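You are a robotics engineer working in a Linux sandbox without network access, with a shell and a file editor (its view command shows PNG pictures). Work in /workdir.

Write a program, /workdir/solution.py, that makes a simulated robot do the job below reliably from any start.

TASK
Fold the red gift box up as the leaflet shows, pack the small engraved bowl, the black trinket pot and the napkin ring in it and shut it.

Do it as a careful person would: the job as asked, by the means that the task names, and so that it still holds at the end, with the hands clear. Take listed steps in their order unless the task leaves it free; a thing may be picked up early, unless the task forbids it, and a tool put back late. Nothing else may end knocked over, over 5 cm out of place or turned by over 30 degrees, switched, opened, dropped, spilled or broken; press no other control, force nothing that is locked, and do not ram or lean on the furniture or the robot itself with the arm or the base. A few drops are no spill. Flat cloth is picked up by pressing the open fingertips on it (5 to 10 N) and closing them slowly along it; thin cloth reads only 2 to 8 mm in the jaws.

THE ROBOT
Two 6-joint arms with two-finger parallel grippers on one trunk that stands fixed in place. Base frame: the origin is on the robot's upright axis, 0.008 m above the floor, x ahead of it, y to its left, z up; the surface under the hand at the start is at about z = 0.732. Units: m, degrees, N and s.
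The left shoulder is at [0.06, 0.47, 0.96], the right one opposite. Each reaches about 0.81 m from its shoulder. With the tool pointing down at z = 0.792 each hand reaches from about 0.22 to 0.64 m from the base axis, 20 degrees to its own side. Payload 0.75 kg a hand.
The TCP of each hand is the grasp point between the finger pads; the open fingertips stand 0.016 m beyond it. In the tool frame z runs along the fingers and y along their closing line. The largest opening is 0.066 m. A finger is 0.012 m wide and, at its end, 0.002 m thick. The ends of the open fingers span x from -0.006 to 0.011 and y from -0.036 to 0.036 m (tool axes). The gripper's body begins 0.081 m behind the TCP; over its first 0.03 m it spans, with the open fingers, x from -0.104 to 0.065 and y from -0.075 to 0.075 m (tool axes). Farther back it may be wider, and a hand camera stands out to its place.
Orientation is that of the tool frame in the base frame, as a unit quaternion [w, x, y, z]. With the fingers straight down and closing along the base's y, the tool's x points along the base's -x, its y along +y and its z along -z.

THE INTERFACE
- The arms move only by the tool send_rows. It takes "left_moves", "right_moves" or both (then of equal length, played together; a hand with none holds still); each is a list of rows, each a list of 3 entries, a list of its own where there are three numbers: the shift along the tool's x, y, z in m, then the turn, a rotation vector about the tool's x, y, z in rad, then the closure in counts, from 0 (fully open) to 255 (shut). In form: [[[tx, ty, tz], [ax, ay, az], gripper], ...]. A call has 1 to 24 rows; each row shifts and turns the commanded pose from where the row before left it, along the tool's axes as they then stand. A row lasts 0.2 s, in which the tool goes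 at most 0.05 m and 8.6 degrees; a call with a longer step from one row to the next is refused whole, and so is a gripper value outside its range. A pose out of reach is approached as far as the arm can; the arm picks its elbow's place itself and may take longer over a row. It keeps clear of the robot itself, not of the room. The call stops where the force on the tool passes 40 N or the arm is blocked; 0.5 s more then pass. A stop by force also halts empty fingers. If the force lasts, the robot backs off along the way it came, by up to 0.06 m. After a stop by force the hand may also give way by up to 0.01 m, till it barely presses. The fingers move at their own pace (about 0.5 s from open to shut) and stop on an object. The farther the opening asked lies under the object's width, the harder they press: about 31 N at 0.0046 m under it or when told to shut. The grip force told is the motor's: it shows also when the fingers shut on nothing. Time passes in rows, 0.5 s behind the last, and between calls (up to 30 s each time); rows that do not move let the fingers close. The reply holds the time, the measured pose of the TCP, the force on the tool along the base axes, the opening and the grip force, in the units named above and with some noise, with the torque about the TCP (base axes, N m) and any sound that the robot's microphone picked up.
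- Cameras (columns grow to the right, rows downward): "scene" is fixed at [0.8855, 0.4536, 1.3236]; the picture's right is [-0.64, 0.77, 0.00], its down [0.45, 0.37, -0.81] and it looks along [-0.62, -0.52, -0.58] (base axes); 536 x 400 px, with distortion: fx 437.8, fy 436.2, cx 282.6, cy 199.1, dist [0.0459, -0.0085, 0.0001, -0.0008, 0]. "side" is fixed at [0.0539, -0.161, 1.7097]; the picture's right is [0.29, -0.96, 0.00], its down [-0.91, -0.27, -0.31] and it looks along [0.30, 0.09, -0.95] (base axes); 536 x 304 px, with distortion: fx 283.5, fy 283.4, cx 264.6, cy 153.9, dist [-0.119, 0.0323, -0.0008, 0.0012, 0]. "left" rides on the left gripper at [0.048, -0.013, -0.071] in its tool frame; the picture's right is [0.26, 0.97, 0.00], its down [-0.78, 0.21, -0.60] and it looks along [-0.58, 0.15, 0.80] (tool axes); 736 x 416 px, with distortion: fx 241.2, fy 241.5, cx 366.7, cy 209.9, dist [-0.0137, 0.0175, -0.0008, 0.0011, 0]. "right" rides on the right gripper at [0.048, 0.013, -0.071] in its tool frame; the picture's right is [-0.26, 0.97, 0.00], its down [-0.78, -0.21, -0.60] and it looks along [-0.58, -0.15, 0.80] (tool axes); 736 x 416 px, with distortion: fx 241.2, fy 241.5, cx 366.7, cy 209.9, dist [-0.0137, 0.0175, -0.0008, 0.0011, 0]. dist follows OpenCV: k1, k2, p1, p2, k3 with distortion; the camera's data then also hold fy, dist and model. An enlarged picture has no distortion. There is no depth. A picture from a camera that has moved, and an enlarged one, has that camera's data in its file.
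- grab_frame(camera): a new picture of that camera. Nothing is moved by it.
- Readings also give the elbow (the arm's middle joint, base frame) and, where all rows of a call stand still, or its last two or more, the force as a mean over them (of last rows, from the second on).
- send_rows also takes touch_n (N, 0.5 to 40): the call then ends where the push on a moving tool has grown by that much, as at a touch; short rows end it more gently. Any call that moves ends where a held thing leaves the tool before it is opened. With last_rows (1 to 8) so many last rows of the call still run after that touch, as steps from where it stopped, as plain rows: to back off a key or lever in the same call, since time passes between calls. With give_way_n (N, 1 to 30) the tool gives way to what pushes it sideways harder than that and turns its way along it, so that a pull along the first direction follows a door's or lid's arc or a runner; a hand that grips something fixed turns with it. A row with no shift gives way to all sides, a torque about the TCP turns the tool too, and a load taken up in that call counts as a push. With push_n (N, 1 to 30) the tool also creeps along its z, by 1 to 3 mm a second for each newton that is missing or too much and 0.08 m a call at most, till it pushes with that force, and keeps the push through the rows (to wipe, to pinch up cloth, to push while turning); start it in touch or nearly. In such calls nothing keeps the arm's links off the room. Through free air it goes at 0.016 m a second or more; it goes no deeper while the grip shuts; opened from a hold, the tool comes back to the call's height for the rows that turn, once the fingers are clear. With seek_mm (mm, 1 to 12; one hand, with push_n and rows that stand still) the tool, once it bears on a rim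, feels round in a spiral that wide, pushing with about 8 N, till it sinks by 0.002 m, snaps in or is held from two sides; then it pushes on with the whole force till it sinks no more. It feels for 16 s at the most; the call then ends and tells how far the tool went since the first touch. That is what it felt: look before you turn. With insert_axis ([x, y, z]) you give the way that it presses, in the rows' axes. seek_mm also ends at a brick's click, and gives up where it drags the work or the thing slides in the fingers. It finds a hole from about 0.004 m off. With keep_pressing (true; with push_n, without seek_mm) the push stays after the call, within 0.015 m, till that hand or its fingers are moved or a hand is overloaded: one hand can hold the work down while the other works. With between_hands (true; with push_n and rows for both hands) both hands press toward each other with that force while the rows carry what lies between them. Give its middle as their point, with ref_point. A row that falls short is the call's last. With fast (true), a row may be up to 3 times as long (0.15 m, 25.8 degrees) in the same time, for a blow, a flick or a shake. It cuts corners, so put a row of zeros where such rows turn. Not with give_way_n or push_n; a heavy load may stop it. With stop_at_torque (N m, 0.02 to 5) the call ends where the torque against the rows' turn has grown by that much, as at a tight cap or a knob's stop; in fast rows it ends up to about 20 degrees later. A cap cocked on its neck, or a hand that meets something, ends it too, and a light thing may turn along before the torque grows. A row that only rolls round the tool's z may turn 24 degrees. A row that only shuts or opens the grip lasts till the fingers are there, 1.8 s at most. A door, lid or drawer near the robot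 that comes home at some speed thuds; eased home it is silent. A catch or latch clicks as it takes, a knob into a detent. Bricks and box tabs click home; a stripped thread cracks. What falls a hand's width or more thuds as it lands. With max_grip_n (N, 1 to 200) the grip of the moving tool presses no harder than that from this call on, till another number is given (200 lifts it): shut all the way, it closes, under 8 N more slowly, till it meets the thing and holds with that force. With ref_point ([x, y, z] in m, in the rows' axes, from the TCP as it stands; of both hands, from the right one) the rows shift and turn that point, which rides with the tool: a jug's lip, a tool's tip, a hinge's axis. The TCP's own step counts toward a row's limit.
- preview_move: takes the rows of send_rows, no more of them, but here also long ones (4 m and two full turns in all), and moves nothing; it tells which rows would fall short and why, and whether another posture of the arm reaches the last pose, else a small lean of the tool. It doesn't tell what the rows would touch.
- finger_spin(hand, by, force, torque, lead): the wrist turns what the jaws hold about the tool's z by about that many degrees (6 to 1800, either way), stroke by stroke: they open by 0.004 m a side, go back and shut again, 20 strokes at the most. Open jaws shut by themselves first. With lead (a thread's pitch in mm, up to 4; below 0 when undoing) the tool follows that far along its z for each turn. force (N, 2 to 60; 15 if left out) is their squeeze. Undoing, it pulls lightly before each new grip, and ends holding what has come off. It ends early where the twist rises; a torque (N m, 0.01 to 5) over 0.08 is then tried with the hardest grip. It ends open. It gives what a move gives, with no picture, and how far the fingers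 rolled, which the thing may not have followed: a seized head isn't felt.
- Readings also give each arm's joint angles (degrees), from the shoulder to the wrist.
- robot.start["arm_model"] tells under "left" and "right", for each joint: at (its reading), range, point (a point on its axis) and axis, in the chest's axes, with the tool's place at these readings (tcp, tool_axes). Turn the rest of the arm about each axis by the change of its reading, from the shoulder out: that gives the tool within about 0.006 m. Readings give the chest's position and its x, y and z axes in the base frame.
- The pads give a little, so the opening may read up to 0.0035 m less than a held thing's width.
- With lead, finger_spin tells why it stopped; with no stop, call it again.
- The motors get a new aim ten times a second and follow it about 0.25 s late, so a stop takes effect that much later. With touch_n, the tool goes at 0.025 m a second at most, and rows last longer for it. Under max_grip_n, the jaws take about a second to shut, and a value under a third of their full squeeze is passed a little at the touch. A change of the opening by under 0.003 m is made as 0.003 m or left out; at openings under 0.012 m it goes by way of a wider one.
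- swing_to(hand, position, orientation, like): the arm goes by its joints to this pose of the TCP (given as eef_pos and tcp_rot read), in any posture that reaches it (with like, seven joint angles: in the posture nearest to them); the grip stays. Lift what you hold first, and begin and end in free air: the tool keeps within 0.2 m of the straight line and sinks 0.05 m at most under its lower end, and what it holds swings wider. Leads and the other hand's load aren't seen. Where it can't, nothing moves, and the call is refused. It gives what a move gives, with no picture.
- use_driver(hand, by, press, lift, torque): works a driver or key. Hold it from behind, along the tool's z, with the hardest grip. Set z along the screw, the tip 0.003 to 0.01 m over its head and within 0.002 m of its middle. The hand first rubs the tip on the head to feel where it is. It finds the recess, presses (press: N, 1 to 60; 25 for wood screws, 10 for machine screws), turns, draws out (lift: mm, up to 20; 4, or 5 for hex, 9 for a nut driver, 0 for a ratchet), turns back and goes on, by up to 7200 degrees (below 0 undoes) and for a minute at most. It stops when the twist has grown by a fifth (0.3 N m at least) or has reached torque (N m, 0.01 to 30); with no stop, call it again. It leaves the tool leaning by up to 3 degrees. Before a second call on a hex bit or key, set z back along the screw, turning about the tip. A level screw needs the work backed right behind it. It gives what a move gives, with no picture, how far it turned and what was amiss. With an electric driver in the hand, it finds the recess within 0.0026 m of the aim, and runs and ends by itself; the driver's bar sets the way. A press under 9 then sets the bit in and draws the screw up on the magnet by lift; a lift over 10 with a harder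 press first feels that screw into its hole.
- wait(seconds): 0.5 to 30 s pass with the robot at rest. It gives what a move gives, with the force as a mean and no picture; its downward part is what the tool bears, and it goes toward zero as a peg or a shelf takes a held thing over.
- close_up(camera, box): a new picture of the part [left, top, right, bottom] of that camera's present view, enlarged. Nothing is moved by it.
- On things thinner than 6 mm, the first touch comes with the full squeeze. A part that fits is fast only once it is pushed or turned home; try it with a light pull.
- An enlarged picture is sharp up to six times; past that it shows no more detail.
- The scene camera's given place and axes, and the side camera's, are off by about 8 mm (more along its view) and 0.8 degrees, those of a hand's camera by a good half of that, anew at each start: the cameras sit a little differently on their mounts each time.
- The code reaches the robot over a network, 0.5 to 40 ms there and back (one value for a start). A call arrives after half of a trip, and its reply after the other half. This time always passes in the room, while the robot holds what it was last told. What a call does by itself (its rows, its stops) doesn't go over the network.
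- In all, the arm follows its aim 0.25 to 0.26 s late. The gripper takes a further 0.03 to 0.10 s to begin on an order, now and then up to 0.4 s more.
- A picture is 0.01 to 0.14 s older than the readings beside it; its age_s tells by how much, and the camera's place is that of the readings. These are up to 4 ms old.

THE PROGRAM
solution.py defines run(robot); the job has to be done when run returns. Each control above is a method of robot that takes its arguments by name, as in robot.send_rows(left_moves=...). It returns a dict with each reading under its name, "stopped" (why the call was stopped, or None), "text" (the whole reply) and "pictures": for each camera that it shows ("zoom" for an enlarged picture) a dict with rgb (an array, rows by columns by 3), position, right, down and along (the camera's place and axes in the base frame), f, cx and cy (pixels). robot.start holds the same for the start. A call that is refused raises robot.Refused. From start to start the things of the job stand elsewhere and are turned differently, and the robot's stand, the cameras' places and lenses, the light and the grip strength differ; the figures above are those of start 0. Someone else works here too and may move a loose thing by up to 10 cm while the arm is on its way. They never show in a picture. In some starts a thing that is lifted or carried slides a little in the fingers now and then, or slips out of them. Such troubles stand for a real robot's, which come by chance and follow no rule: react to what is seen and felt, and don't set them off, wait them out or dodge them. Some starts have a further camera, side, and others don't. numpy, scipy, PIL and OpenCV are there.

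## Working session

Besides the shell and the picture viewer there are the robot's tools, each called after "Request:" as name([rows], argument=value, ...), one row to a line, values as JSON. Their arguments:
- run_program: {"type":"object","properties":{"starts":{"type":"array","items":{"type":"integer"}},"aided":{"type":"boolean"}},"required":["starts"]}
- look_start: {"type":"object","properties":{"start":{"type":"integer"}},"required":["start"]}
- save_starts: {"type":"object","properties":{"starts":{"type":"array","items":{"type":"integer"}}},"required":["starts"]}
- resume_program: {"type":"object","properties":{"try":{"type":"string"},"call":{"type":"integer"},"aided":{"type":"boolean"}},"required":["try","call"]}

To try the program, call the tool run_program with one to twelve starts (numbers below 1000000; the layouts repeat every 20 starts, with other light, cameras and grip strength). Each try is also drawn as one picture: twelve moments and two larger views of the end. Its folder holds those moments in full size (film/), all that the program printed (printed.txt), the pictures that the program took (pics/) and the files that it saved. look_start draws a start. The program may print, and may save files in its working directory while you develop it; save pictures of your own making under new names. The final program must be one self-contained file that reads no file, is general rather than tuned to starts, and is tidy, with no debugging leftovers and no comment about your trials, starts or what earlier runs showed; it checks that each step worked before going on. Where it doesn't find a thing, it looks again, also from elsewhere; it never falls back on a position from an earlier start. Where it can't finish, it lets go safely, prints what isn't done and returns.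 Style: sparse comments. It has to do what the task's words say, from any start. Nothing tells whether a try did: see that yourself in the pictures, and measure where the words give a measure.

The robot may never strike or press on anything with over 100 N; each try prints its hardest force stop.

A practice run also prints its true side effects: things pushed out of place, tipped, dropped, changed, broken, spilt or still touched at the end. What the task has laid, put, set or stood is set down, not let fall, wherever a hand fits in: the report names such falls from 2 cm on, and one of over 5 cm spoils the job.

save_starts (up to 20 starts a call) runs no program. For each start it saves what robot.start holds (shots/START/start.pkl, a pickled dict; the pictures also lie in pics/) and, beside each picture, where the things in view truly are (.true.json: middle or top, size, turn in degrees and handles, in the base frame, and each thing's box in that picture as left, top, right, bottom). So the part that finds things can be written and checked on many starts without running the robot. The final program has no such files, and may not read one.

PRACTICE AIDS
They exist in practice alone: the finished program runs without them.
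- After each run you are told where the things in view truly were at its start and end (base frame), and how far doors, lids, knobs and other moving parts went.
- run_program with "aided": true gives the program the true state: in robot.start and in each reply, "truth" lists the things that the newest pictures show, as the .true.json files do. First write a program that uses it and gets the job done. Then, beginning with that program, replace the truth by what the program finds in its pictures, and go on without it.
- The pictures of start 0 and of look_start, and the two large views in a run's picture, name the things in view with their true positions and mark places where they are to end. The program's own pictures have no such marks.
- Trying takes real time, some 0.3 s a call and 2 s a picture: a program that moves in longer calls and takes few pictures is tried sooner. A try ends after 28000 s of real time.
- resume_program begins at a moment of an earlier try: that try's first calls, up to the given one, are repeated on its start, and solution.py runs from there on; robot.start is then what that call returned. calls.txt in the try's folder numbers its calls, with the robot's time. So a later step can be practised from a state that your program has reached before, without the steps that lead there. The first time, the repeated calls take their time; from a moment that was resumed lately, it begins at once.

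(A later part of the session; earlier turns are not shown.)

```bash
cd /workdir; cat src/i_hands.py
```

```text
from h_items import *  # BUILD-DROP


CREASED = 25


class Hands(Porter):
    """Moves that touch the card."""

    def tool(self, tip, lean, jaw, offset=0.0):
        """A hand's pose from figures in the box's frame; `tip` places the lowest corner of a fingertip."""
        T = tool(tip, leaning(*lean), jaw, offset)
        return self.frame @ shifted(T, 0.005 * T[:3, 0] * np.clip(10 * T[2, 0], -1, 1))

    def push(self, *force):
        return self.frame[:3, :3] @ np.array(force, float)

    def height(self, arm):
        return lowest(arm.pose, arm.width) - self.frame[2, 3]

    def land(self, arm, level, force):
        """Lower the fingertip onto what lies at `level` and press on it."""
        goal = shifted(arm.goal, Z * (self.frame[2, 3] + level - lowest(arm.goal, arm.opening)))
        self.go(arm, Step(goal, speed=0.004), Step(force=-0.5 * force * Z), Step(force=-force * Z), Step())
        for extra in (3, 6, 9):
            if self.height(arm) < level + 0.002 or np.linalg.norm(arm.force) > min(28, force + 13):
                break
            self.go(arm, Step(force=-(force + extra) * Z))
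        arm.weight = arm.press.copy()

    def hold(self, arm, point, lean, force=22):
        """Pin the card to the table with the shut fingers."""
        self.travel(arm, self.tool(mm(*point, 12), (0, arm.side * lean), -arm.side * X), 0.0)
        self.land(arm, CARD / 2, force)

    def lifting(self, arm):
        """Steps that take the force off where the hand stands, so that it drags nothing, and lift it."""
        return [Step(arm.pose, force=0.4 * arm.press * Z), Step(shifted(arm.pose, 0.004 * Z), force=np.zeros(3)),
                Step(shifted(arm.pose, 0.02 * Z), speed=0.008)]

    def let_go(self, *arms):
        self.play({arm: self.lifting(arm) for arm in arms})

    def back_off(self, arm):
        """Open fingers that hold something, and draw a hand that is low back along them."""
        if self.height(arm) < 0.14:
            if arm.opening < arm.width - 0.001:
                self.grip(arm, min(OPEN, arm.width + 0.016))
            self.go(arm, Step(arm.pose @ pose(None, -0.04 * Z), speed=0.008))

    def shove(self, target, force=12):
        """Press on both ends of the flat blank, take it along, and last turn it about the middle between the hands."""
        def ease(spot):
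            return 0.2 * abs(spot[1]) - abs(min(apply(T, spot)[0] for T in (self.frame, target)) - 0.32)

        spots = {arm: max((mm(x, y, 2) for x in (-70, -35, 0, 35, 75) for y in ys), key=ease)
                 for arm, ys in ((self.left, (260, 210, 165, 110)), (self.right, (-115, -50)))}
        yaw = np.clip(bearing(self.frame[:3, 0], target[:3, 0]), -10, 10)
        askew = about(apply(target, sum(spots.values()) / 2), Z, yaw) @ target
        way = [between(self.frame, askew, s) for s in np.linspace(0, 1, 4)] + [target]
        plans = {}
        for arm, spot in spots.items():
            tips = [apply(T, spot) for T in way]
            home = np.cross(Z, unit((arm.shoulder - tips[2]) * [1, 1, 0]))
            for lean in range(0, 31, 3):
                poses = [tool(tip + 0.012 * Z, turn(home, lean) @ -Z, -arm.side * X) for tip in tips]
                if max(map(arm.stretch, poses)) < REACH:
                    break
            else:
                continue
            self.travel(arm, poses[0], 0.0)
            self.land(arm, CARD / 2, force)
            down, plans[arm] = arm.goal[:3, 3] - poses[0][:3, 3], []
            for T, a, b in zip(poses[1:], tips, tips[1:]):
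                plans[arm] += [Step(force=arm.press + 0.45 * force * unit(b - a)), Step(shifted(T, down), speed=0.006), Step()]
        self.play(plans)
        self.let_go(*plans)
        self.frame = between(self.frame, target, 0.85)

    def drag(self, target):
        """Take the box along by a side that stands."""
        arm, name, lean = (self.left, "near_side", 15) if self.angles["near_side"] > 60 else (self.right, "far_side", -27)
        x = 96.5 + 0.7 * (90 - self.angles[name])
        self.travel(arm, self.tool(mm(-arm.side * x, arm.side * 55, 36), (0, lean), -arm.side * X), 0.026)
        self.grip(arm, 0.0)
        self.go(arm, Step(shifted(target @ inv(self.frame) @ arm.pose, 0.001 * Z), speed=0.006), Step())
        self.grip(arm, 0.026)
        self.frame = target

    def braced(self, arm, steps):
        """Run one hand's steps while the other, which holds the card, meets their sideways force."""
        holder = self.other(arm)
        holder.weight = holder.weight + max(0.0, np.linalg.norm(holder.force) - 32) * Z
        counter = [Step(force=None if s.force is None else holder.weight - 0.7 * s.force * [1, 1, 0]) for s in steps]
        self.play({arm: steps, holder: counter})

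    def polar(self, arm, hinge, axis, finger):
        """Radius and angle of one fingertip about a hinge of the lying card."""
        p = apply(inv(self.frame) @ arm.pose, TIP + finger * arm.width / 2 * Y) - hinge
        out = p @ np.cross(Z, axis)
        return math.hypot(out, p[2]), math.degrees(math.atan2(p[2], out))

    def jaw_for(self, arm, out):
        """Closing direction across a flap's edge that keeps the bulky side of the hand from the other hand."""
        return -arm.side * X if abs(out[0]) > 0.5 else Y

    def lift_flap(self, arm, name, across, length, top, bite):
        """Catch the edge of a flap that lies flat with one fingertip, pushing with `bite` newtons, and raise it by friction."""
        _, hinge, axis, _ = PANELS[name]
        out, along = np.cross(Z, axis), np.abs(axis)
        jaw = self.jaw_for(arm, out)
        push, sideways, angle, reached = bite + 2, 0.0, 0.0, 0.0

        def at(radius, angle, up=0.0):
            tip = hinge + across * along + radius * (turn(axis, angle) @ out) + (up - 0.001) * Z
            return self.tool(tip, 5 * out[:2], jaw, OPEN / 2 * (jaw @ out))

        def force(angle):
            return self.push(*sideways * along - push * turn(axis, angle) @ out)

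        def adjust(angle):
            felt = arm.felt @ self.frame[:3, :3]
            radial = -felt @ out / max(0.5, math.cos(math.radians(angle)))
            return (np.clip(push + 0.8 * (np.interp(angle, [16, 30], [bite, 6]) - radial), 6, bite + 7),
                    np.clip(sideways - 0.7 * felt @ along, -4, 4))

        self.travel(arm, at(length + 0.005, 0, 0.01), OPEN)
        self.land(arm, -CARD / 2, 7)
        down = arm.press.copy()
        self.braced(arm, [Step(at(length, 0, -0.001), force=force(0) + down, speed=0.001), Step()])
        self.braced(arm, [Step(force=force(0) + s * down) for s in (1, 0.8, 0.6, 0.4, 0.2, 0)])
        hinge = hinge + out * np.clip(self.polar(arm, hinge, axis, jaw @ out)[0] - length, -0.006, 0.006)
        while reached < top and angle < top + 25:
            speed = 0.003 if angle else 0.001
            angle += math.degrees((0.008 if angle else 0.005) / length)
            self.braced(arm, [Step(at(length, angle), force=force(angle), speed=speed)])
            radius, there = self.polar(arm, hinge, axis, jaw @ out)
            if radius < length - 0.0065:
                break
            reached = there
            push, sideways = adjust(there)
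        self.braced(arm, [Step(at(length + 0.005, max(reached, 8) + 4), force=np.zeros(3), speed=0.002),
                          Step(at(length + 0.014, max(reached, 8)), speed=0.005)])
        self.angles[name] = max(0.0, 0.5 * (reached - 10))

    def sweep_flap(self, name, across, length, top, lean, outward):
        """Push a flap that stands off the table from outside with one finger's pad, over to `top`, and let it set."""
        arm = self.left
        _, hinge, axis, _ = PANELS[name]
        out = np.cross(Z, axis)
        jaw, lean = self.jaw_for(arm, out), outward * out[:2] + lean * np.abs(axis[:2])

        def at(angle, off=0.0):
            R = turn(axis, angle)
            edge = R @ (length * out - (CARD / 2 + off) * Z)
            tip = edge - 0.01 * R @ out if angle > 80 else edge - 0.01 * Z
            tip[2] = max(tip[2], 0.001)
            return self.tool(hinge + across * np.abs(axis) + tip, lean, jaw, OPEN / 2 * (jaw @ out))

        def force(angle):
            R = turn(axis, angle)
            return self.push(*angle / 28 * R[:, 2] * [1, 1, angle > 90] - np.interp(angle, [40, 70], [5, 0]) * R @ out)

        start = max(8, self.angles[name] - 3)
        angles = np.linspace(start, top, math.ceil((top - start) / 10) + 1)
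        self.travel(arm, shifted(at(start), 0.01 * self.push(*out)), OPEN, clear=0.075)
        self.braced(arm, [Step(at(a), force=force(a), speed=0.004 if a < 60 else 0.006) for a in angles] + [Step()])
        self.rest(7)
        self.braced(arm, [Step(at(a, 0.002), force=np.zeros(3), speed=0.01) for a in np.linspace(top, 55, 10)])
        self.angles[name] = 0.64 * (top - 10)

    def fold_ear(self, arm, sx):
        """Swing an ear of a standing side round with the outer finger, pushing low down."""
        side = "far_side" if sx > 0 else "near_side"

        def at(x, y, opening=OPEN):
            T = self.tool(mm(sx * (x - 500 * opening), arm.side * y, 10), (0, arm.side * 11), -arm.side * X)
            return Step(T, opening, speed=0.007)

        self.travel(arm, at(np.interp(self.angles[side], [75, 90], [135, 120]), 123).T, OPEN)
        self.go(arm, at(98, 125), at(82, 122), at(67, 114), at(57, 100), at(54, 80), at(55, 62), at(61, 53), Step())
        self.rest(6)
        # Leaving toward the middle draws the side most of the way upright again.
        self.go(arm, at(46, 54, 0.055), at(35, 66, 0.04), at(30, 85, 0.03))
        if self.angles["front"] < 80:
            self.angles[side] = min(self.angles[side], 78.0)

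    def right_side(self, sx):
        """Push a side that leans out upright."""
        arm = self.right

        def at(x, push=0):
            return Step(self.tool(mm(sx * (x - 33), -62, 38), (0, -14), X), force=self.push(-sx * push, 0, 0), speed=0.004)

        self.travel(arm, at(125).T, OPEN, clear=0.11)
        self.braced(arm, [at(96, 5), Step(), Step()])
        self.rest(7)
        self.braced(arm, [at(112)])
        self.angles["far_side" if sx > 0 else "near_side"] = 87.0

    def push_front(self):
        """Get under the lifted inner wall and push the front wall up by it."""
        def at(y, z, push=0):
            return Step(self.tool(mm(0, y, z), (0, -28), Y), 0.0, self.push(0, push, 0), 0.004)

        self.travel(self.right, at(-209, 1).T, 0.0)
        self.braced(self.right, [at(-197, 1, 4), at(-189, 21, 4), at(-175, 48, 3), at(-133, 84, 2), at(-101, 93, 2),
                                 at(-80, 93, 1), at(-105, 90), at(-135, 80), at(-165, 65)])
        self.angles.update(front=35, top=5, inner=17)

    def crease_top(self):
        """Break the stiff crease at the front wall's top, with the pads keeping the crease beside it straight."""
        arm = self.right

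        def at(front, top, opening=0.0, off=0.0):
            along = turn(-X, front + top) @ Y
            tip = -HALF_Y * Y - WALL * turn(-X, front) @ Y + (0.002 - off) * along
            return Step(self.frame @ tool(tip, along, Y), opening, speed=0.006)

        front, top = self.angles["front"] + 5, 0.5 * (self.angles["top"] + self.angles["inner"])
        self.travel(arm, at(front, top, off=0.07).T, 0.056, clear=0.11)
        self.go(arm, at(front, top, 0.056), at(52, 3, 0.02), Step())
        self.grip(arm, 0.0)
        self.go(arm, at(35, 35), at(20, 70), at(8, 100), at(4, 122), Step())
        self.rest(7)
        self.go(arm, at(10, 90), at(18, 66))
        self.grip(arm, 0.04)
        self.go(arm, at(18, 66, 0.04, 0.07))
        self.angles.update(front=16, top=58, inner=16)

    def roll_front(self):
        """Raise the front wall with one finger and bring the inner wall down over the ears with the other."""
        arm, down = self.right, 0

        def at(y, z, lean, opening=66):
            T = self.tool(mm(20, y, z), (0, -lean), Y, -opening / 2000)
            return Step(T, opening / 1000, self.push(0, lean / 30, -down), 0.004)

        def on_wall(front, up):
            return at(*(turn(-X, front) @ [0, -up, -1.6] - 86.5 * Y)[1:], 42 + front / 8)

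        start = self.angles["front"] - 7 if self.angles["front"] > 35 else 2
        self.travel(arm, on_wall(start, 75).T, OPEN, clear=0.11)
        self.braced(arm, [on_wall(front, 45) for front in np.linspace(start, 82, 8)])
        down = 3
        for z, lean, opening in ((41, 52, 55), (38, 52, 44), (37, 42, 40), (37, 32, 38), (36, 22, 38), (36, 12, 39),
                                 (35, 3, 40), (33, 0, 35), (30, 0, 30), (24, 0, 30), (17, 0, 30), (16, 0, 30)):
            self.braced(arm, [at(-93, z, lean, opening)])
            down = np.clip(down + 350 * (arm.pose - arm.goal)[2, 3], 0, 15)
        if self.height(arm) > 0.03:
            raise Failed("the inner wall won't roll over")

    def rock_wall(self):
        """Pinch the rolled wall and rock it, so that its tabs ride over the floor to their slots."""
        arm = self.right
        low = Step(arm.goal, force=-10 * Z, speed=0.004)
        for tilt in (10, 12, 14, 14, 14):
            self.grip(arm, 0.0)
            upright = pose(arm.goal[:3, :3], arm.pose[:3, 3])
            self.go(arm, *[Step(about(apply(upright, TIP), self.frame[:3, 0], angle) @ upright, force=np.zeros(3), speed=0.004)
                           for angle in (tilt, tilt, tilt, tilt, -4, -4, 0, 0)])
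            if arm.width < 0.005:
                break
            if arm.width < 0.0105:
                return self.go(arm, Step(arm.pose, force=-4 * Z))
            self.rest(3)
            self.grip(arm, 0.03)
            self.go(arm, low, Step())
        raise Failed("the inner wall won't lie against the front wall")

    def seat_tabs(self, heard):
        """Press on the top of the pinched wall with the other hand till the tabs click home."""
        left, right = self.left, self.right
        self.let_go(left)
        wall = apply(inv(self.frame) @ right.pose, TIP) * Y
        above = self.tool(wall + mm(-72, 2, 68), (-21, 12), 0.45 * Y - X)
        beside = shifted(above, self.push(-0.01, 0.07, 0.01))
        self.travel(left, beside, 0.0, clear=0.07)
        self.go(left, Step(above, speed=0.012), Step())
        self.land(left, 0.057, 14)
        for force in (26, 29, 32, 32, 32, 32):
            self.grip(right, 0.0, 5)
            while -left.press[2] < force and np.linalg.norm(left.force) < 31:
                self.go(left, Step(force=left.press - 3 * Z))
            self.rest(5)
            if self.clicks > heard or self.height(left) < 0.045:
                break
            self.grip(right, 0.0)
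        self.grip(right, 0.034)
        self.go(left, *self.lifting(left), beside)

    def hold_wall(self, y, lean, force):
        """Press on the top of the finished front wall, with the fingertips across its creases."""
        self.travel(self.right, self.tool(mm(0, y, 66), (0, -lean), X), 0.0, clear=0.075)
        self.land(self.right, WALL + CARD / 2, force)

    def crease_back(self):
        """Raise the back wall by the lid's near wing, which leaves the lid's own crease straight."""
        arm, tilt = self.left, self.angles["near_wing"] - 90
        T = self.tool(mm(-92 + 0.44 * tilt, 205, 25), (0, 0), -X)
        T = about(apply(T, TIP), self.frame[:3, 1], tilt) @ about(apply(T, TIP), self.frame[:3, 0], -36) @ T

        def at(back):
            return about(apply(self.frame, HALF_Y * Y), self.frame[:3, 0], back) @ T

        self.travel(arm, at(self.angles["back"]), 0.026)
        self.grip(arm, 0.0)
        self.go(arm, *[Step(at(back), speed=0.008) for back in np.linspace(self.angles["back"], 56, 9)])
        self.rest(7)
        self.go(arm, *[Step(at(back), speed=0.008) for back in (42, 28)])
        self.grip(arm, 0.026)
        self.go(arm, arm.goal @ pose(None, -0.05 * Z))

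    def on_lid(self, back, lid, out=None, lean=None, down=0, speed=0.008):
        """A step for the left fingertip: on the lid's outside, `out` mm from its crease, or else under its far edge."""
        T = panel_poses(np.eye(4), {"back": back, "lid": lid})["lid"]
        tip = apply(T, mm(0, 139.7 + out, -1.6)) if out else apply(T, mm(0, 304.8, 0)) - 0.035 * Z
        lean = lean or np.interp(tip[2], [0.02, 0.12], [32, 42])
        return Step(self.tool(tip, (-8, lean), Y), 0.0, -down * Z, speed)

    def raise_lid(self):
        """Push the back wall upright by the lid's far edge, or at the lid's crease if that has been folded before."""
        arm, back, lid = self.left, self.angles["back"], self.angles["lid"]
        if lid > CREASED:
            steps = [self.on_lid(b, lid, 10, 50, 0, 0.005) for b in np.linspace(back - 3, 88, 6)]
        else:
            steps = [self.on_lid(b, min(10, b / 4)) for b in np.linspace(back + 0.75 * lid - 3, 60, 6)]
            steps += [self.on_lid(75, 14, 135), self.on_lid(88, 16, 135)]
        self.travel(arm, shifted(steps[0].T, self.push(0, 0.025, 0)), 0.0, clear=self.tallest + 0.02)
        self.go(arm, *steps)

    def on_tuck(self, lid, tuck):
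        T = panel_poses(np.eye(4), {"back": 88, "lid": lid, "tuck": tuck})["tuck"]
        tip = apply(T, mm(0, 333, -1.6)) - mm(0, 9.3, 3.7)
        return Step(self.tool(tip, (0, -22), X), 0.0, self.push(0, 2.5, 0), 0.003)

    def tuck_in(self):
        """Fold the upright lid down while the right hand steers its flap in behind the front wall."""
        left, right = self.left, self.right

        def lid(angle, down):
            return [self.on_lid(88, angle, 60, 35, down, 0.003), Step()]

        # A lid that has been folded before gives way more easily, so its flap is met lower down.
        if self.angles["lid"] > CREASED:
            meet, way = 75, [(64, 30, 42, 1, 0.003)]
        else:
            meet, way = 69, [(34, 130, 45), (47, 130, 45, 0, 0.005), (58, 130, 42, 0, 0.005), (64, 110, 38, 1, 0.003)]
        self.go(left, *[self.on_lid(88, *figures) for figures in way], *lid(69, 3))
        touch = self.on_tuck(meet, 90)
        self.go(right, *self.lifting(right)[:2], self.tool(mm(0, -107, 62), (0, -35), X),
                shifted(touch.T, self.push(0, -0.023, -0.003)), touch, self.on_tuck(meet, 105), Step())
        self.play({right: [self.on_tuck(75, 105), Step(), self.on_tuck(79, 103)], left: lid(75, 3) + lid(79, 3) + lid(82, 5)})
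        self.go(right, Step(self.tool(mm(0, -115, 66), (0, -22), X), force=np.zeros(3)))
        self.go(left, *lid(92, 4), *lid(92, 9), *lid(92, 14))
        self.rest(7)
        self.let_go(left)
```

```bash
cd /workdir; head -n 60 runs/124_start726/log.txt | cut -c1-220; cat src/dev.py; cat src/x.py; cat src/x_all.py
```

```text
KEEP 00 0
== 0 finding the box
KEEP 01 28
== 1 making room
rims 7 0.88@376,-152r28 0.78@584,-70r18 0.72@466,-172r27 0.35@490,0r25 0.32@260,2r25
rims 1 0.69@468,-174r25
rims 1 0.70@468,-173r25
rims 1 0.75@375,-151r27
rims 1 0.59@374,-151r28
rims 1 0.74@581,-70r18
rims 1 0.72@583,-69r20 0.24@549,-81r16
rims 7 0.89@370,-366r27 0.75@554,-456r19 0.71@464,-362r27 0.34@490,0r26 0.33@260,2r25
KEEP 02 90
== 2 laying the box straight
95 see 0.97 384,121,738y-2  | bowl=373,-362,750 box=381,123,739y-1 pot=472,-358,749 ring=555,-448,750
97 .ing>shove>land P0,0,-12 l[-35,261,2] e[0,1,1] F[0,-1,-22][0,0,26] w0 r[0,-124,149] e[-1,-3,0] F[-2,-3,7][-6,-9,-1] w66 | 
99 .ing>shove>land P0,0,-12 l[-35,261,2] e[0,1,1] F[0,-1,-22][1,0,22] w0 r[-37,-119,1] e[-2,-4,0] F[-1,0,-5][-2,-4,16] w0 | 
100 .ut>bring>shove P-5,0,-12 l[-84,199,2] e[-4,2,1] F[-4,-2,-14][11,-2,8] w0 r[-71,-185,1] e[-2,-7,0] F[3,-2,7][-12,-10,17] w0 | box=350,75,739y0
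101 .g>shove>let_go P0,0,0 l[-86,199,21] e[-2,0,-1] F[-1,0,11][0,-2,-4] w0 r[-73,-189,20] e[-1,-4,-1] F[0,-1,11][0,0,-4] w0 | 
105 see 0.96 353,73,738y-1  | 
KEEP 03 133
== 3 the far side
137 see 0.96 354,74,739y-0  | 
142 see 0.95 353,74,739y-0  | box=349,74,739y0
lifted far_side 11
158 see 0.94 349,72,739y1  | box=346,72,739y2 fS=12
165 see 0.93 348,71,739y2 fS84 | box=345,71,739y3 fBE=-7 fFE=-7 fS=84
KEEP 04 166
== 4 the near side
170 see 0.97 348,68,739y2  | box=344,70,739y3
178 see 0.94 406,-32,739y-0  | box=402,-29,739y1
183 see 0.95 404,-30,739y-0  | 
lifted near_side 9
201 see 0.95 403,-32,739y-0  | box=400,-31,739y1 nS=9
208 see 0.94 403,-33,739y-0 nS85 | box=400,-32,739y1 nBE=-12 nFE=-12 nS=86
KEEP 05 209
== 5 the back ears
213 see 0.94 403,-35,739y-0  | box=399,-32,739y1
221 see 0.94 370,-6,739y-1  | box=366,-4,739y0
225 see 0.91 370,-4,739y-1 nBE-20 fBE-10 | 
235 see 0.92 370,-6,739y-1 nBE86 fBE85 | fBE=85 fS=78 nBE=86 nS=80
KEEP 06 236
== 6 the front ears
240 see 0.94 369,-6,739y-1  | 
244 see 0.85 370,-6,739y-1 nFE-18 fFE-7 | box=365,-4,739y0
254 see 0.94 370,-6,739y-1 nFE84 fFE87 | fFE=87 nFE=84 nS=83
KEEP 07 255
== 7 the front wall
259 see 0.93 369,-6,739y-1 F-2 T-0 I9 | box=365,-3,739y0
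263 see 0.91 369,-6,739y-1 I9 | 
271 see 0.92 382,-9,739y-0 I9 | box=378,-7,739y1 nS=86
277 see 0.93 382,-9,739y-0 F-1 T1 I7 | 
high 281 ld_front>raise_front>lift_flap>lift_flap left -4,13,30
lifted inner 24
293 see 0.91 384,-9,739y0 F-1 T1 I8 | I=-2 T=4 box=379,-6,739y1
302 see 0.93 384,-9,739y0 F-1 T2 I8 | 
311 see 0.92 384,-9,739y0 F-1 T1 I10 | 
320 see 0.92 383,-8,739y0 F-1 T1 I9 | box=379,-5,739y1
329 see 0.92 384,-8,739y0 F-1 T1 I9 | box=379,-5,739y2
338 see 0.93 383,-8,739y1 F-1 T1 I8 | 
from j_job import *  # BUILD-DROP
import pickle,time
np.set_printoptions(precision=1, suppress=True, linewidth=200)
SHORT={'front wall':'F','wall top':'T','inner wall':'I','back wall':'B','lid':'L','lid flap':'K','left side':'nS','right side':'fS','left front ear':'nFE','right front ear':'fFE','left back ear':'nBE','right back ear':'fBE','left lid wing':'nW','right lid wing':'fW'}
LONG={'front wall':'front','wall top':'top','inner wall':'inner','back wall':'back','lid':'lid','lid flap':'tuck','left side':'near_side','right side':'far_side','left front ear':'near_front_ear','right front ear':'far_front_ear','left back ear':'near_back_ear','right back ear':'far_back_ear','left lid wing':'near_wing','right lid wing':'far_wing'}
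ITEMS=('small engraved bowl','black trinket pot','napkin ring')
def tdict(truth): return {x['name'].replace('red gift box','').strip():x for x in truth or []}
def trueframe(truth):
    T=truth if isinstance(truth,dict) else tdict(truth)
    return pose(turn(Z,T['']['yaw']),T['']['centre'])
def I(v,k=1000): return ','.join(str(round(c*k)) for c in v)
def FS(F): return I(F[:3,3])+f'y{bearing(F[:3,0]):.0f}'
import builtins
def print(*a,**k):
    with open('log.txt','a') as f: builtins.print(*a,file=f)
    if str(a[0]).startswith(('Trouble','STOP','REACH','Not done','END')) or LOUD: 'Trouble: stopped' in ' '.join(map(str,a)) or builtins.print(' '.join(map(str,a))[:170])
LOUD=False
rims0=find_rims
def find_rims(shots,xs,ys,h,least=.42,steep=0.,**k):
    r=rims0(shots,xs,ys,h,.2,steep,**k); print('rims',len(shots),*[f'{s:.2f}@{I(c[:2])}r{_*1000:.0f}' for s,c,_ in r[:5 if len(shots)>1 else 2]]); return [x for x in r if x[0]>least]
track0=track
def track(*a):
    r=track0(*a); Job.found=r[2]; return r
import traceback
def where(): return '>'.join(f.name for f in traceback.extract_stack() if hasattr(Job,f.name) and f.name not in('took','send','play','go','braced','attempt'))[-40:]
class Dev(Job):
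    dry=False; n=0; save=True
    def __init__(s,robot):
        super().__init__(robot); s.truth=tdict(robot.start.get('truth')); s.told={}; s.cams={k:p for k,p in robot.start['pictures'].items() if k not in HANDS}
    def changes(s):
        now={SHORT[k]:f"{round(x['now'])}" for k,x in s.truth.items() if k in SHORT}
        for k,n in zip(('',)+ITEMS,('box','bowl','pot','ring')):
            if k in s.truth: x=s.truth[k]; now[n]=I(x['centre'])+(f"y{x['yaw']:.0f}" if not k else '')+(f"t{x['tilt']}" if x['tilt'] else '')
        out=[f'{k}={v}' for k,v in now.items() if s.told.get(k,'0')!=v]; s.told=now
        return ' '.join(sorted(out))
    def say(s,tag,*arms):
        if s.dry: return
        out=''
        for a in arms:
            P=apply(inv(s.frame)@a.pose,TIP); G=apply(inv(s.frame)@a.goal,TIP)
            out+=f" {a.hand[0]}[{I(P)}] e[{I(P-G)}] F[{I(a.felt,1)}][{I(a.force,1)}] w{a.width*1000:.0f}"
        print(f'{s.robot.calls} {tag}{out} | {s.changes()}',flush=True)
    def took(s,reply):
        s.truth.update(tdict(reply.get('truth')))
        for l in reply['text'].splitlines():
            if 'heard' in l: print('SOUND',l[:80])
        if 'out of reach' in reply['text']: print('REACH',*[l[:10]+l[l.find('row'):] for l in reply['text'].splitlines() if 'out of reach' in l])
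        if reply['stopped']: print('STOP',s.robot.calls,where(),reply['stopped'][11:].replace('the force on the tool passed its limit at','').split(' (the read')[0].split(';')[0])
        for h in HANDS:
            if np.linalg.norm(reply[h+'_force'])>33: print('high',s.robot.calls,where(),h,I(reply[h+'_force'],1))
        return super().took(reply)
    def shot(s,arm):
        if s.dry: return None
        r=s.robot.grab_frame(camera=arm.hand); s.truth.update(tdict(r.get('truth'))); sh=Shot(r['pictures'][arm.hand],arm); sh.raw=(arm.hand,s.robot.calls,arm.q.copy(),arm.width,r['pictures'][arm.hand]); return sh
    def snap(s,tag,p=(0,0,0),size=0.3,cam='scene'):
        if s.dry: return
        if cam in HANDS: r=s.robot.grab_frame(camera=cam)
        else:
            v=s.cams[cam]; H,W=v['rgb'].shape[:2]; c=apply(inv(camera_reading(v))@s.frame,p); px=c[:2]/c[2]*v['f']+[v['cx'],v['cy']]; w=size/c[2]*v['f']/2; h=w*H/W
            x0=min(max(0,px[0]-w),W-2*w); y0=min(max(0,px[1]-h),H-2*h)
            r=s.robot.close_up(camera=cam,box=[int(x0),int(y0),int(x0+2*w),int(y0+2*h)])
        s.truth.update(tdict(r.get('truth')))
        im=next(iter(r['pictures'].values()))['rgb'][...,::-1].copy(); cv2.putText(im,str(tag),(5,22),0,.7,(0,255,255),2)
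        cv2.imwrite(f's{s.n:03d}.jpg',im); s.n+=1
    def see(s,shots,*folded):
        if s.dry:
            seen=s.__dict__.setdefault('dry_seen',{})
            for k in folded:
                seen[k]=seen.get(k,0)+1
                if k=='front': continue
                s.angles[k]=([0,20] if k=='top' else [0,85,85,90] if '_ear' in k else [78 if k=='tuck' else 92 if 'wing' in k else 86])[:seen[k]][-1]
            return
        if s.save: pickle.dump(dict(raw=[x.raw for x in shots],folded=folded,frame=s.frame,angles=dict(s.angles),doubts=dict(s.doubts),truth=s.truth,cal={h:(a.mount,a.offsets,a.nominal_mount,a.chain.__dict__) for h,a in s.arms.items()}),open(f'see{s.robot.calls:03d}.pkl','wb'))
        try: super().see(shots,*folded)
        finally: s.say(f'see {s.found:.2f} {FS(s.frame)} '+' '.join(f'{SHORT[t]}{s.angles[k]:.0f}' for t,k in LONG.items() if k in folded or 'front' in folded and k in('top','inner') or t in s.truth and abs(s.truth[t]['now']-s.angles[k])>4 and abs(s.angles[k])>.5 and s.doubts.get(k,0)!=.3 or k in('back','lid') and s.angles['back']>3))
    watch=False
    def lift_flap(s,arm,name,*a):
        super().lift_flap(arm,name,*a)
        if not s.dry: print('lifted',name,round(s.angles[name]))
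    def rock_wall(s):
        s.say('rolled',s.right); s.right.dry_width=.009; s.watch=True
        try: super().rock_wall()
        finally: s.watch=False; s.right.dry_width=0; s.say('rocked',s.right)
    def seat_tabs(s,*a):
        s.watch=True
        try: super().seat_tabs(*a)
        finally: s.watch=False
    def rest(s,t):
        super().rest(t)
        if s.watch: s.say('rest',s.left,s.right)
    def keep(s,name):
        if s.dry: return
        d={k:v for k,v in s.__dict__.items() if k not in('robot','reply','left','right','table_shots','card')}
        pickle.dump(freeze(d),open(f'{name}_{s.robot.calls}.pkl','wb')); print('KEEP',name,s.robot.calls)
class Counted:
    def __init__(s,r,n=0): s.r=r; s.calls=n; s.start=r.start; s.Refused=r.Refused
    def __getattr__(s,k):
        f=getattr(s.r,k)
        def g(**a): s.calls+=1; return f(**a)
        return g
def freeze(o):
    if type(o).__name__ in('Arm','Chain'): return ('OBJ',type(o).__name__,freeze(o.__dict__))
    if isinstance(o,dict): return {k:freeze(v) for k,v in o.items()}
    return o
def thaw(o):
    if isinstance(o,tuple) and len(o)==3 and isinstance(o[0],str) and o[0]=='OBJ':
        c=globals()[o[1]]; x=c.__new__(c); x.__dict__.update(thaw(o[2])); return x
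    if isinstance(o,dict): return {k:thaw(v) for k,v in o.items()}
    return o
def proceed(s,first=0,last=99):
    for i,st in list(enumerate(s.steps()))[first:last]:
        s.phase=st[0]; s.keep(f'{i:02d}'); print('==',i,st[0])
        if not s.attempt(*st[1:]): print('Not done',i,st[0]); s.withdraw(); break
    if not s.dry: s.told={}; print('END',' '.join(w for w in s.changes().split() if w[0] in 'BFKLT'))
def begin(robot,path=None,cls=None):
    cls=cls or Dev
    if getattr(robot,'dry',False) is True:
        s=robot.s=cls(robot); s.dry=True; s.lids=[(0,0),(16,0),(41,3),(41,3),(88,92)]; return s
    if not path: return cls(Counted(robot))
    import glob
    f=glob.glob('/workdir/runs/'+path+'_*.pkl')[0]
    s=cls.__new__(cls); s.__dict__.update(thaw(pickle.load(open(f,'rb')))); s.robot=Counted(robot,int(f[:-4].split('_')[-1])); s.reply=dict(robot.start); s.n=0
    s.left,s.right=s.arms['left'],s.arms['right']; s.told={}
    return s
from dev import *  # BUILD-DROP
class D(Dev):
    def took(s,reply):
        r=super().took(reply); w=where()
        if ('seat_tabs' in w or 'shove' in w) and 'travel' not in w and not s.dry: s.say('.'+w[-14:]+f' P{I(s.left.press,1)}',s.left,s.right)
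        return r
def run(robot): proceed(begin(robot,None,D),0,8)
from dev import *  # BUILD-DROP
def run(robot): proceed(begin(robot))
```

```bash
cd /workdir; grep -h -A1 "lifted inner" runs/1[0-2]*_start*/log.txt | grep -v '^--' | paste - - | cut -c1-140 | head -n 70; echo; grep -c "lifted inner" runs/1[0-2]*_start*/log.txt | grep -v ':0' | tr '\n' ' '
```

```text
lifted inner 21	300 see 0.95 387,-9,731y1 F-0 T1 I16 | I=18 T=-1 box=380,-13,733y0
lifted inner 24	325 see 0.94 385,-8,734y0 F1 T1 I14 | I=19 T=-1 box=381,-8,734y1
lifted inner 22	314 see 0.94 383,-10,741y0 F1 T2 I12 | I=19 T=-1 box=382,-13,741y1
lifted inner 22	320 see 0.95 392,-9,737y1 F1 T2 I11 | I=16 T=-1 box=386,-15,737y1
lifted inner 20	329 see 0.96 384,-7,748y0 F0 T1 I13 | I=16 T=-1 box=381,-12,747y0
lifted inner 22	312 see 0.92 388,-7,742y1 F1 T2 I11 | I=17 T=-1 box=381,-11,742y0
lifted inner 23	316 see 0.93 386,-9,749y1 F1 T2 I13 | I=15 T=1 box=381,-16,745y0
lifted inner 21	306 see 0.93 387,-5,750y1 F1 T2 I9 | I=13 T=2 box=385,-4,751y1
lifted inner 20	306 see 0.93 385,-5,733y2 F2 T2 I7 | I=14 box=382,-6,734y2
lifted inner 25	307 see 0.97 384,-9,748y0 F-0 T1 I15 | I=18 T=-1 box=382,-13,747y0
lifted inner 24	304 see 0.93 386,-10,745y0 F1 T1 I14 | I=20 box=376,-9,745y1
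lifted inner 21	303 see 0.91 383,-9,742y-0 F1 T2 I10 | I=16 T=-1 box=376,-11,742y0
lifted inner 20	308 see 0.93 386,-7,748y3 F2 T2 I8 | T=11 box=387,-11,747y3
lifted inner 23	296 see 0.90 386,-9,749y1 F1 T2 I12 | I=18 T=-1 box=381,-5,750y2
lifted inner 21	307 see 0.94 386,-8,748y1 F2 T3 I6 | I=7 T=6 box=383,-14,745y1
lifted inner 20	292 see 0.96 386,-5,748y0 F0 T1 I13 | I=15 box=382,-14,748y-1
lifted inner 23	321 see 0.81 391,-7,743y1 F2 T2 I11 | I=18 T=-1 box=385,-10,745y1
lifted inner 22	312 see 0.96 387,-9,749y1 F1 T1 I12 | I=12 T=2 box=384,-9,749y1
lifted inner 21	317 see 0.94 382,-8,738y-0 F1 T0 I13 | I=10 T=4 box=377,-7,738y0
lifted inner 21	306 see 0.86 388,-11,731y1 F0 T1 I13 | I=16 T=-1 box=376,-19,735y0
lifted inner 23	299 see 0.94 386,-9,733y0 F-1 T2 I15 | I=12 T=6 box=378,-12,733y0
lifted inner 22	303 see 0.88 385,-9,732y0 F1 T1 I15 | I=15 T=4 box=377,-9,733y1
lifted inner 23	304 see 0.96 384,-9,741y1 F2 T2 I14 | I=20 box=384,-11,741y1
lifted inner 21	313 see 0.96 386,-12,743y-0 F1 T2 I11 | I=3 T=10
lifted inner 23	343 see 0.96 390,-9,744y1 F2 T2 I10 | I=4 T=11 box=383,-12,745y1
lifted inner 22	303 see 0.94 387,-9,748y1 F1 T1 I14 | I=19 box=385,-10,749y2
lifted inner 22	347 see 0.87 384,-10,745y-0 F-0 T1 I14 | I=14 T=1 box=374,-13,745y0
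lifted inner 24	293 see 0.91 384,-9,739y0 F-1 T1 I8 | I=-2 T=4 box=379,-6,739y1
lifted inner 20	353 see 0.87 386,-4,739y2 F-1 T1 I10 | I=-1 T=5 box=381,-1,739y3
lifted inner 20	510 see 0.95 389,-8,739y1 F-0 T1 I5 | box=385,-5,739y2
lifted inner 20	529 see 0.93 389,-9,739y1 F-1 T-0 I9 | box=384,-5,739y2
lifted inner 18	585 see 0.93 386,-6,739y1 F-0 T0 I7 | box=381,-2,739y2
lifted inner 18	Trouble: the front wall can't be raised
lifted inner 20	639 see 0.92 383,-4,739y2 F-1 T0 I8 | box=378,-1,739y3
lifted inner 19	659 see 0.94 382,-5,739y2 F-0 T0 I7 | box=378,-2,739y3
lifted inner 20	679 see 0.92 381,-6,739y2 F-1 T0 I8 | box=377,-2,739y3
lifted inner 19	700 see 0.93 380,-6,739y2 F-1 T-0 I9 | I=-2 T=4 box=376,-2,739y3
lifted inner 19	720 see 0.92 380,-7,739y2 F-1 T-0 I9 | box=375,-3,739y3
lifted inner 19	740 see 0.93 379,-8,739y2 F-1 T-0 I9 | box=375,-4,739y3
lifted inner 19	760 see 0.92 379,-8,739y2 F-1 T-0 I8 | I=-1 box=374,-5,739y3
lifted inner 18	Trouble: the front wall can't be raised
lifted inner 19	838 see 0.90 385,-12,739y1 F-1 T-0 I9 | box=381,-8,739y2
lifted inner 18	857 see 0.91 385,-12,739y2 F-1 T-0 I8 | box=380,-8,739y3
lifted inner 17	876 see 0.90 384,-13,739y2 F-2 T-1 I10 | box=379,-9,739y3
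lifted inner 17	895 see 0.89 383,-13,739y2 F-1 T-0 I9 | box=378,-10,739y3
lifted inner 17	914 see 0.92 382,-14,739y2 F-1 T-1 I9 | box=377,-10,739y3
lifted inner 17	933 see 0.91 381,-14,739y2 F-1 T-0 I9 | box=376,-11,739y3
lifted inner 16	952 see 0.91 379,-14,739y2 F-1 T1 I6 | box=375,-11,739y3
lifted inner 16	Trouble: the front wall can't be raised
lifted inner 18	1131 see 0.90 382,-10,739y2 F-2 T0 I8 | box=378,-6,739y3
lifted inner 17	1150 see 0.90 382,-11,739y2 F-2 T-0 I9 | box=377,-8,739y3
lifted inner 16	1169 see 0.90 381,-12,739y2 F-2 T-0 I9 | box=376,-9,739y3
lifted inner 16	1188 see 0.89 380,-12,739y2 F-1 T-0 I9 | box=375,-9,739y3
lifted inner 16	1207 see 0.90 378,-13,739y3 F-1 T-0 I9 | box=374,-9,739y4
lifted inner 16	1226 see 0.89 378,-13,739y3 F-2 T-0 I9 | box=373,-9,739y4
lifted inner 17	1245 see 0.90 377,-12,739y3 F-2 T0 I8 | box=372,-9,739y4 fBE=84
lifted inner 18	Trouble: the front wall can't be raised
lifted inner 21	344 see 0.92 386,-10,751y1 F1 T3 I10 | I=12 T=4 box=384,-9,751y1

runs/105_start400/log.txt:1 runs/105_start401/log.txt:1 runs/105_start403/log.txt:1 runs/105_start405/log.txt:1 runs/105_start408/log.txt:1 runs/105_start411/log.txt:1 runs/105_start414/log.txt:1 runs/105_start427/log.txt:1 runs/112_start501/log.txt:1 runs/112_start508/log.txt:1 runs/112_start510/log.txt:1 runs/112_start511/log.txt:1 runs/112_start512/log.txt:1 runs/112_start513/log.txt:1 runs/113_start514/log.txt:1 runs/113_start515/log.txt:1 runs/113_start516/log.txt:1 runs/113_start517/log.txt:1 runs/113_start518/log.txt:1 runs/113_start519/log.txt:1 runs/113_start620/log.txt:1 runs/113_start622/log.txt:1 runs/113_start623/log.txt:1 runs/122_start710/log.txt:1 runs/122_start716/log.txt:1 runs/122_start717/log.txt:1 runs/124_start724/log.txt:1 runs/124_start726/log.txt:30 runs/124_start727/log.txt:1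 
```

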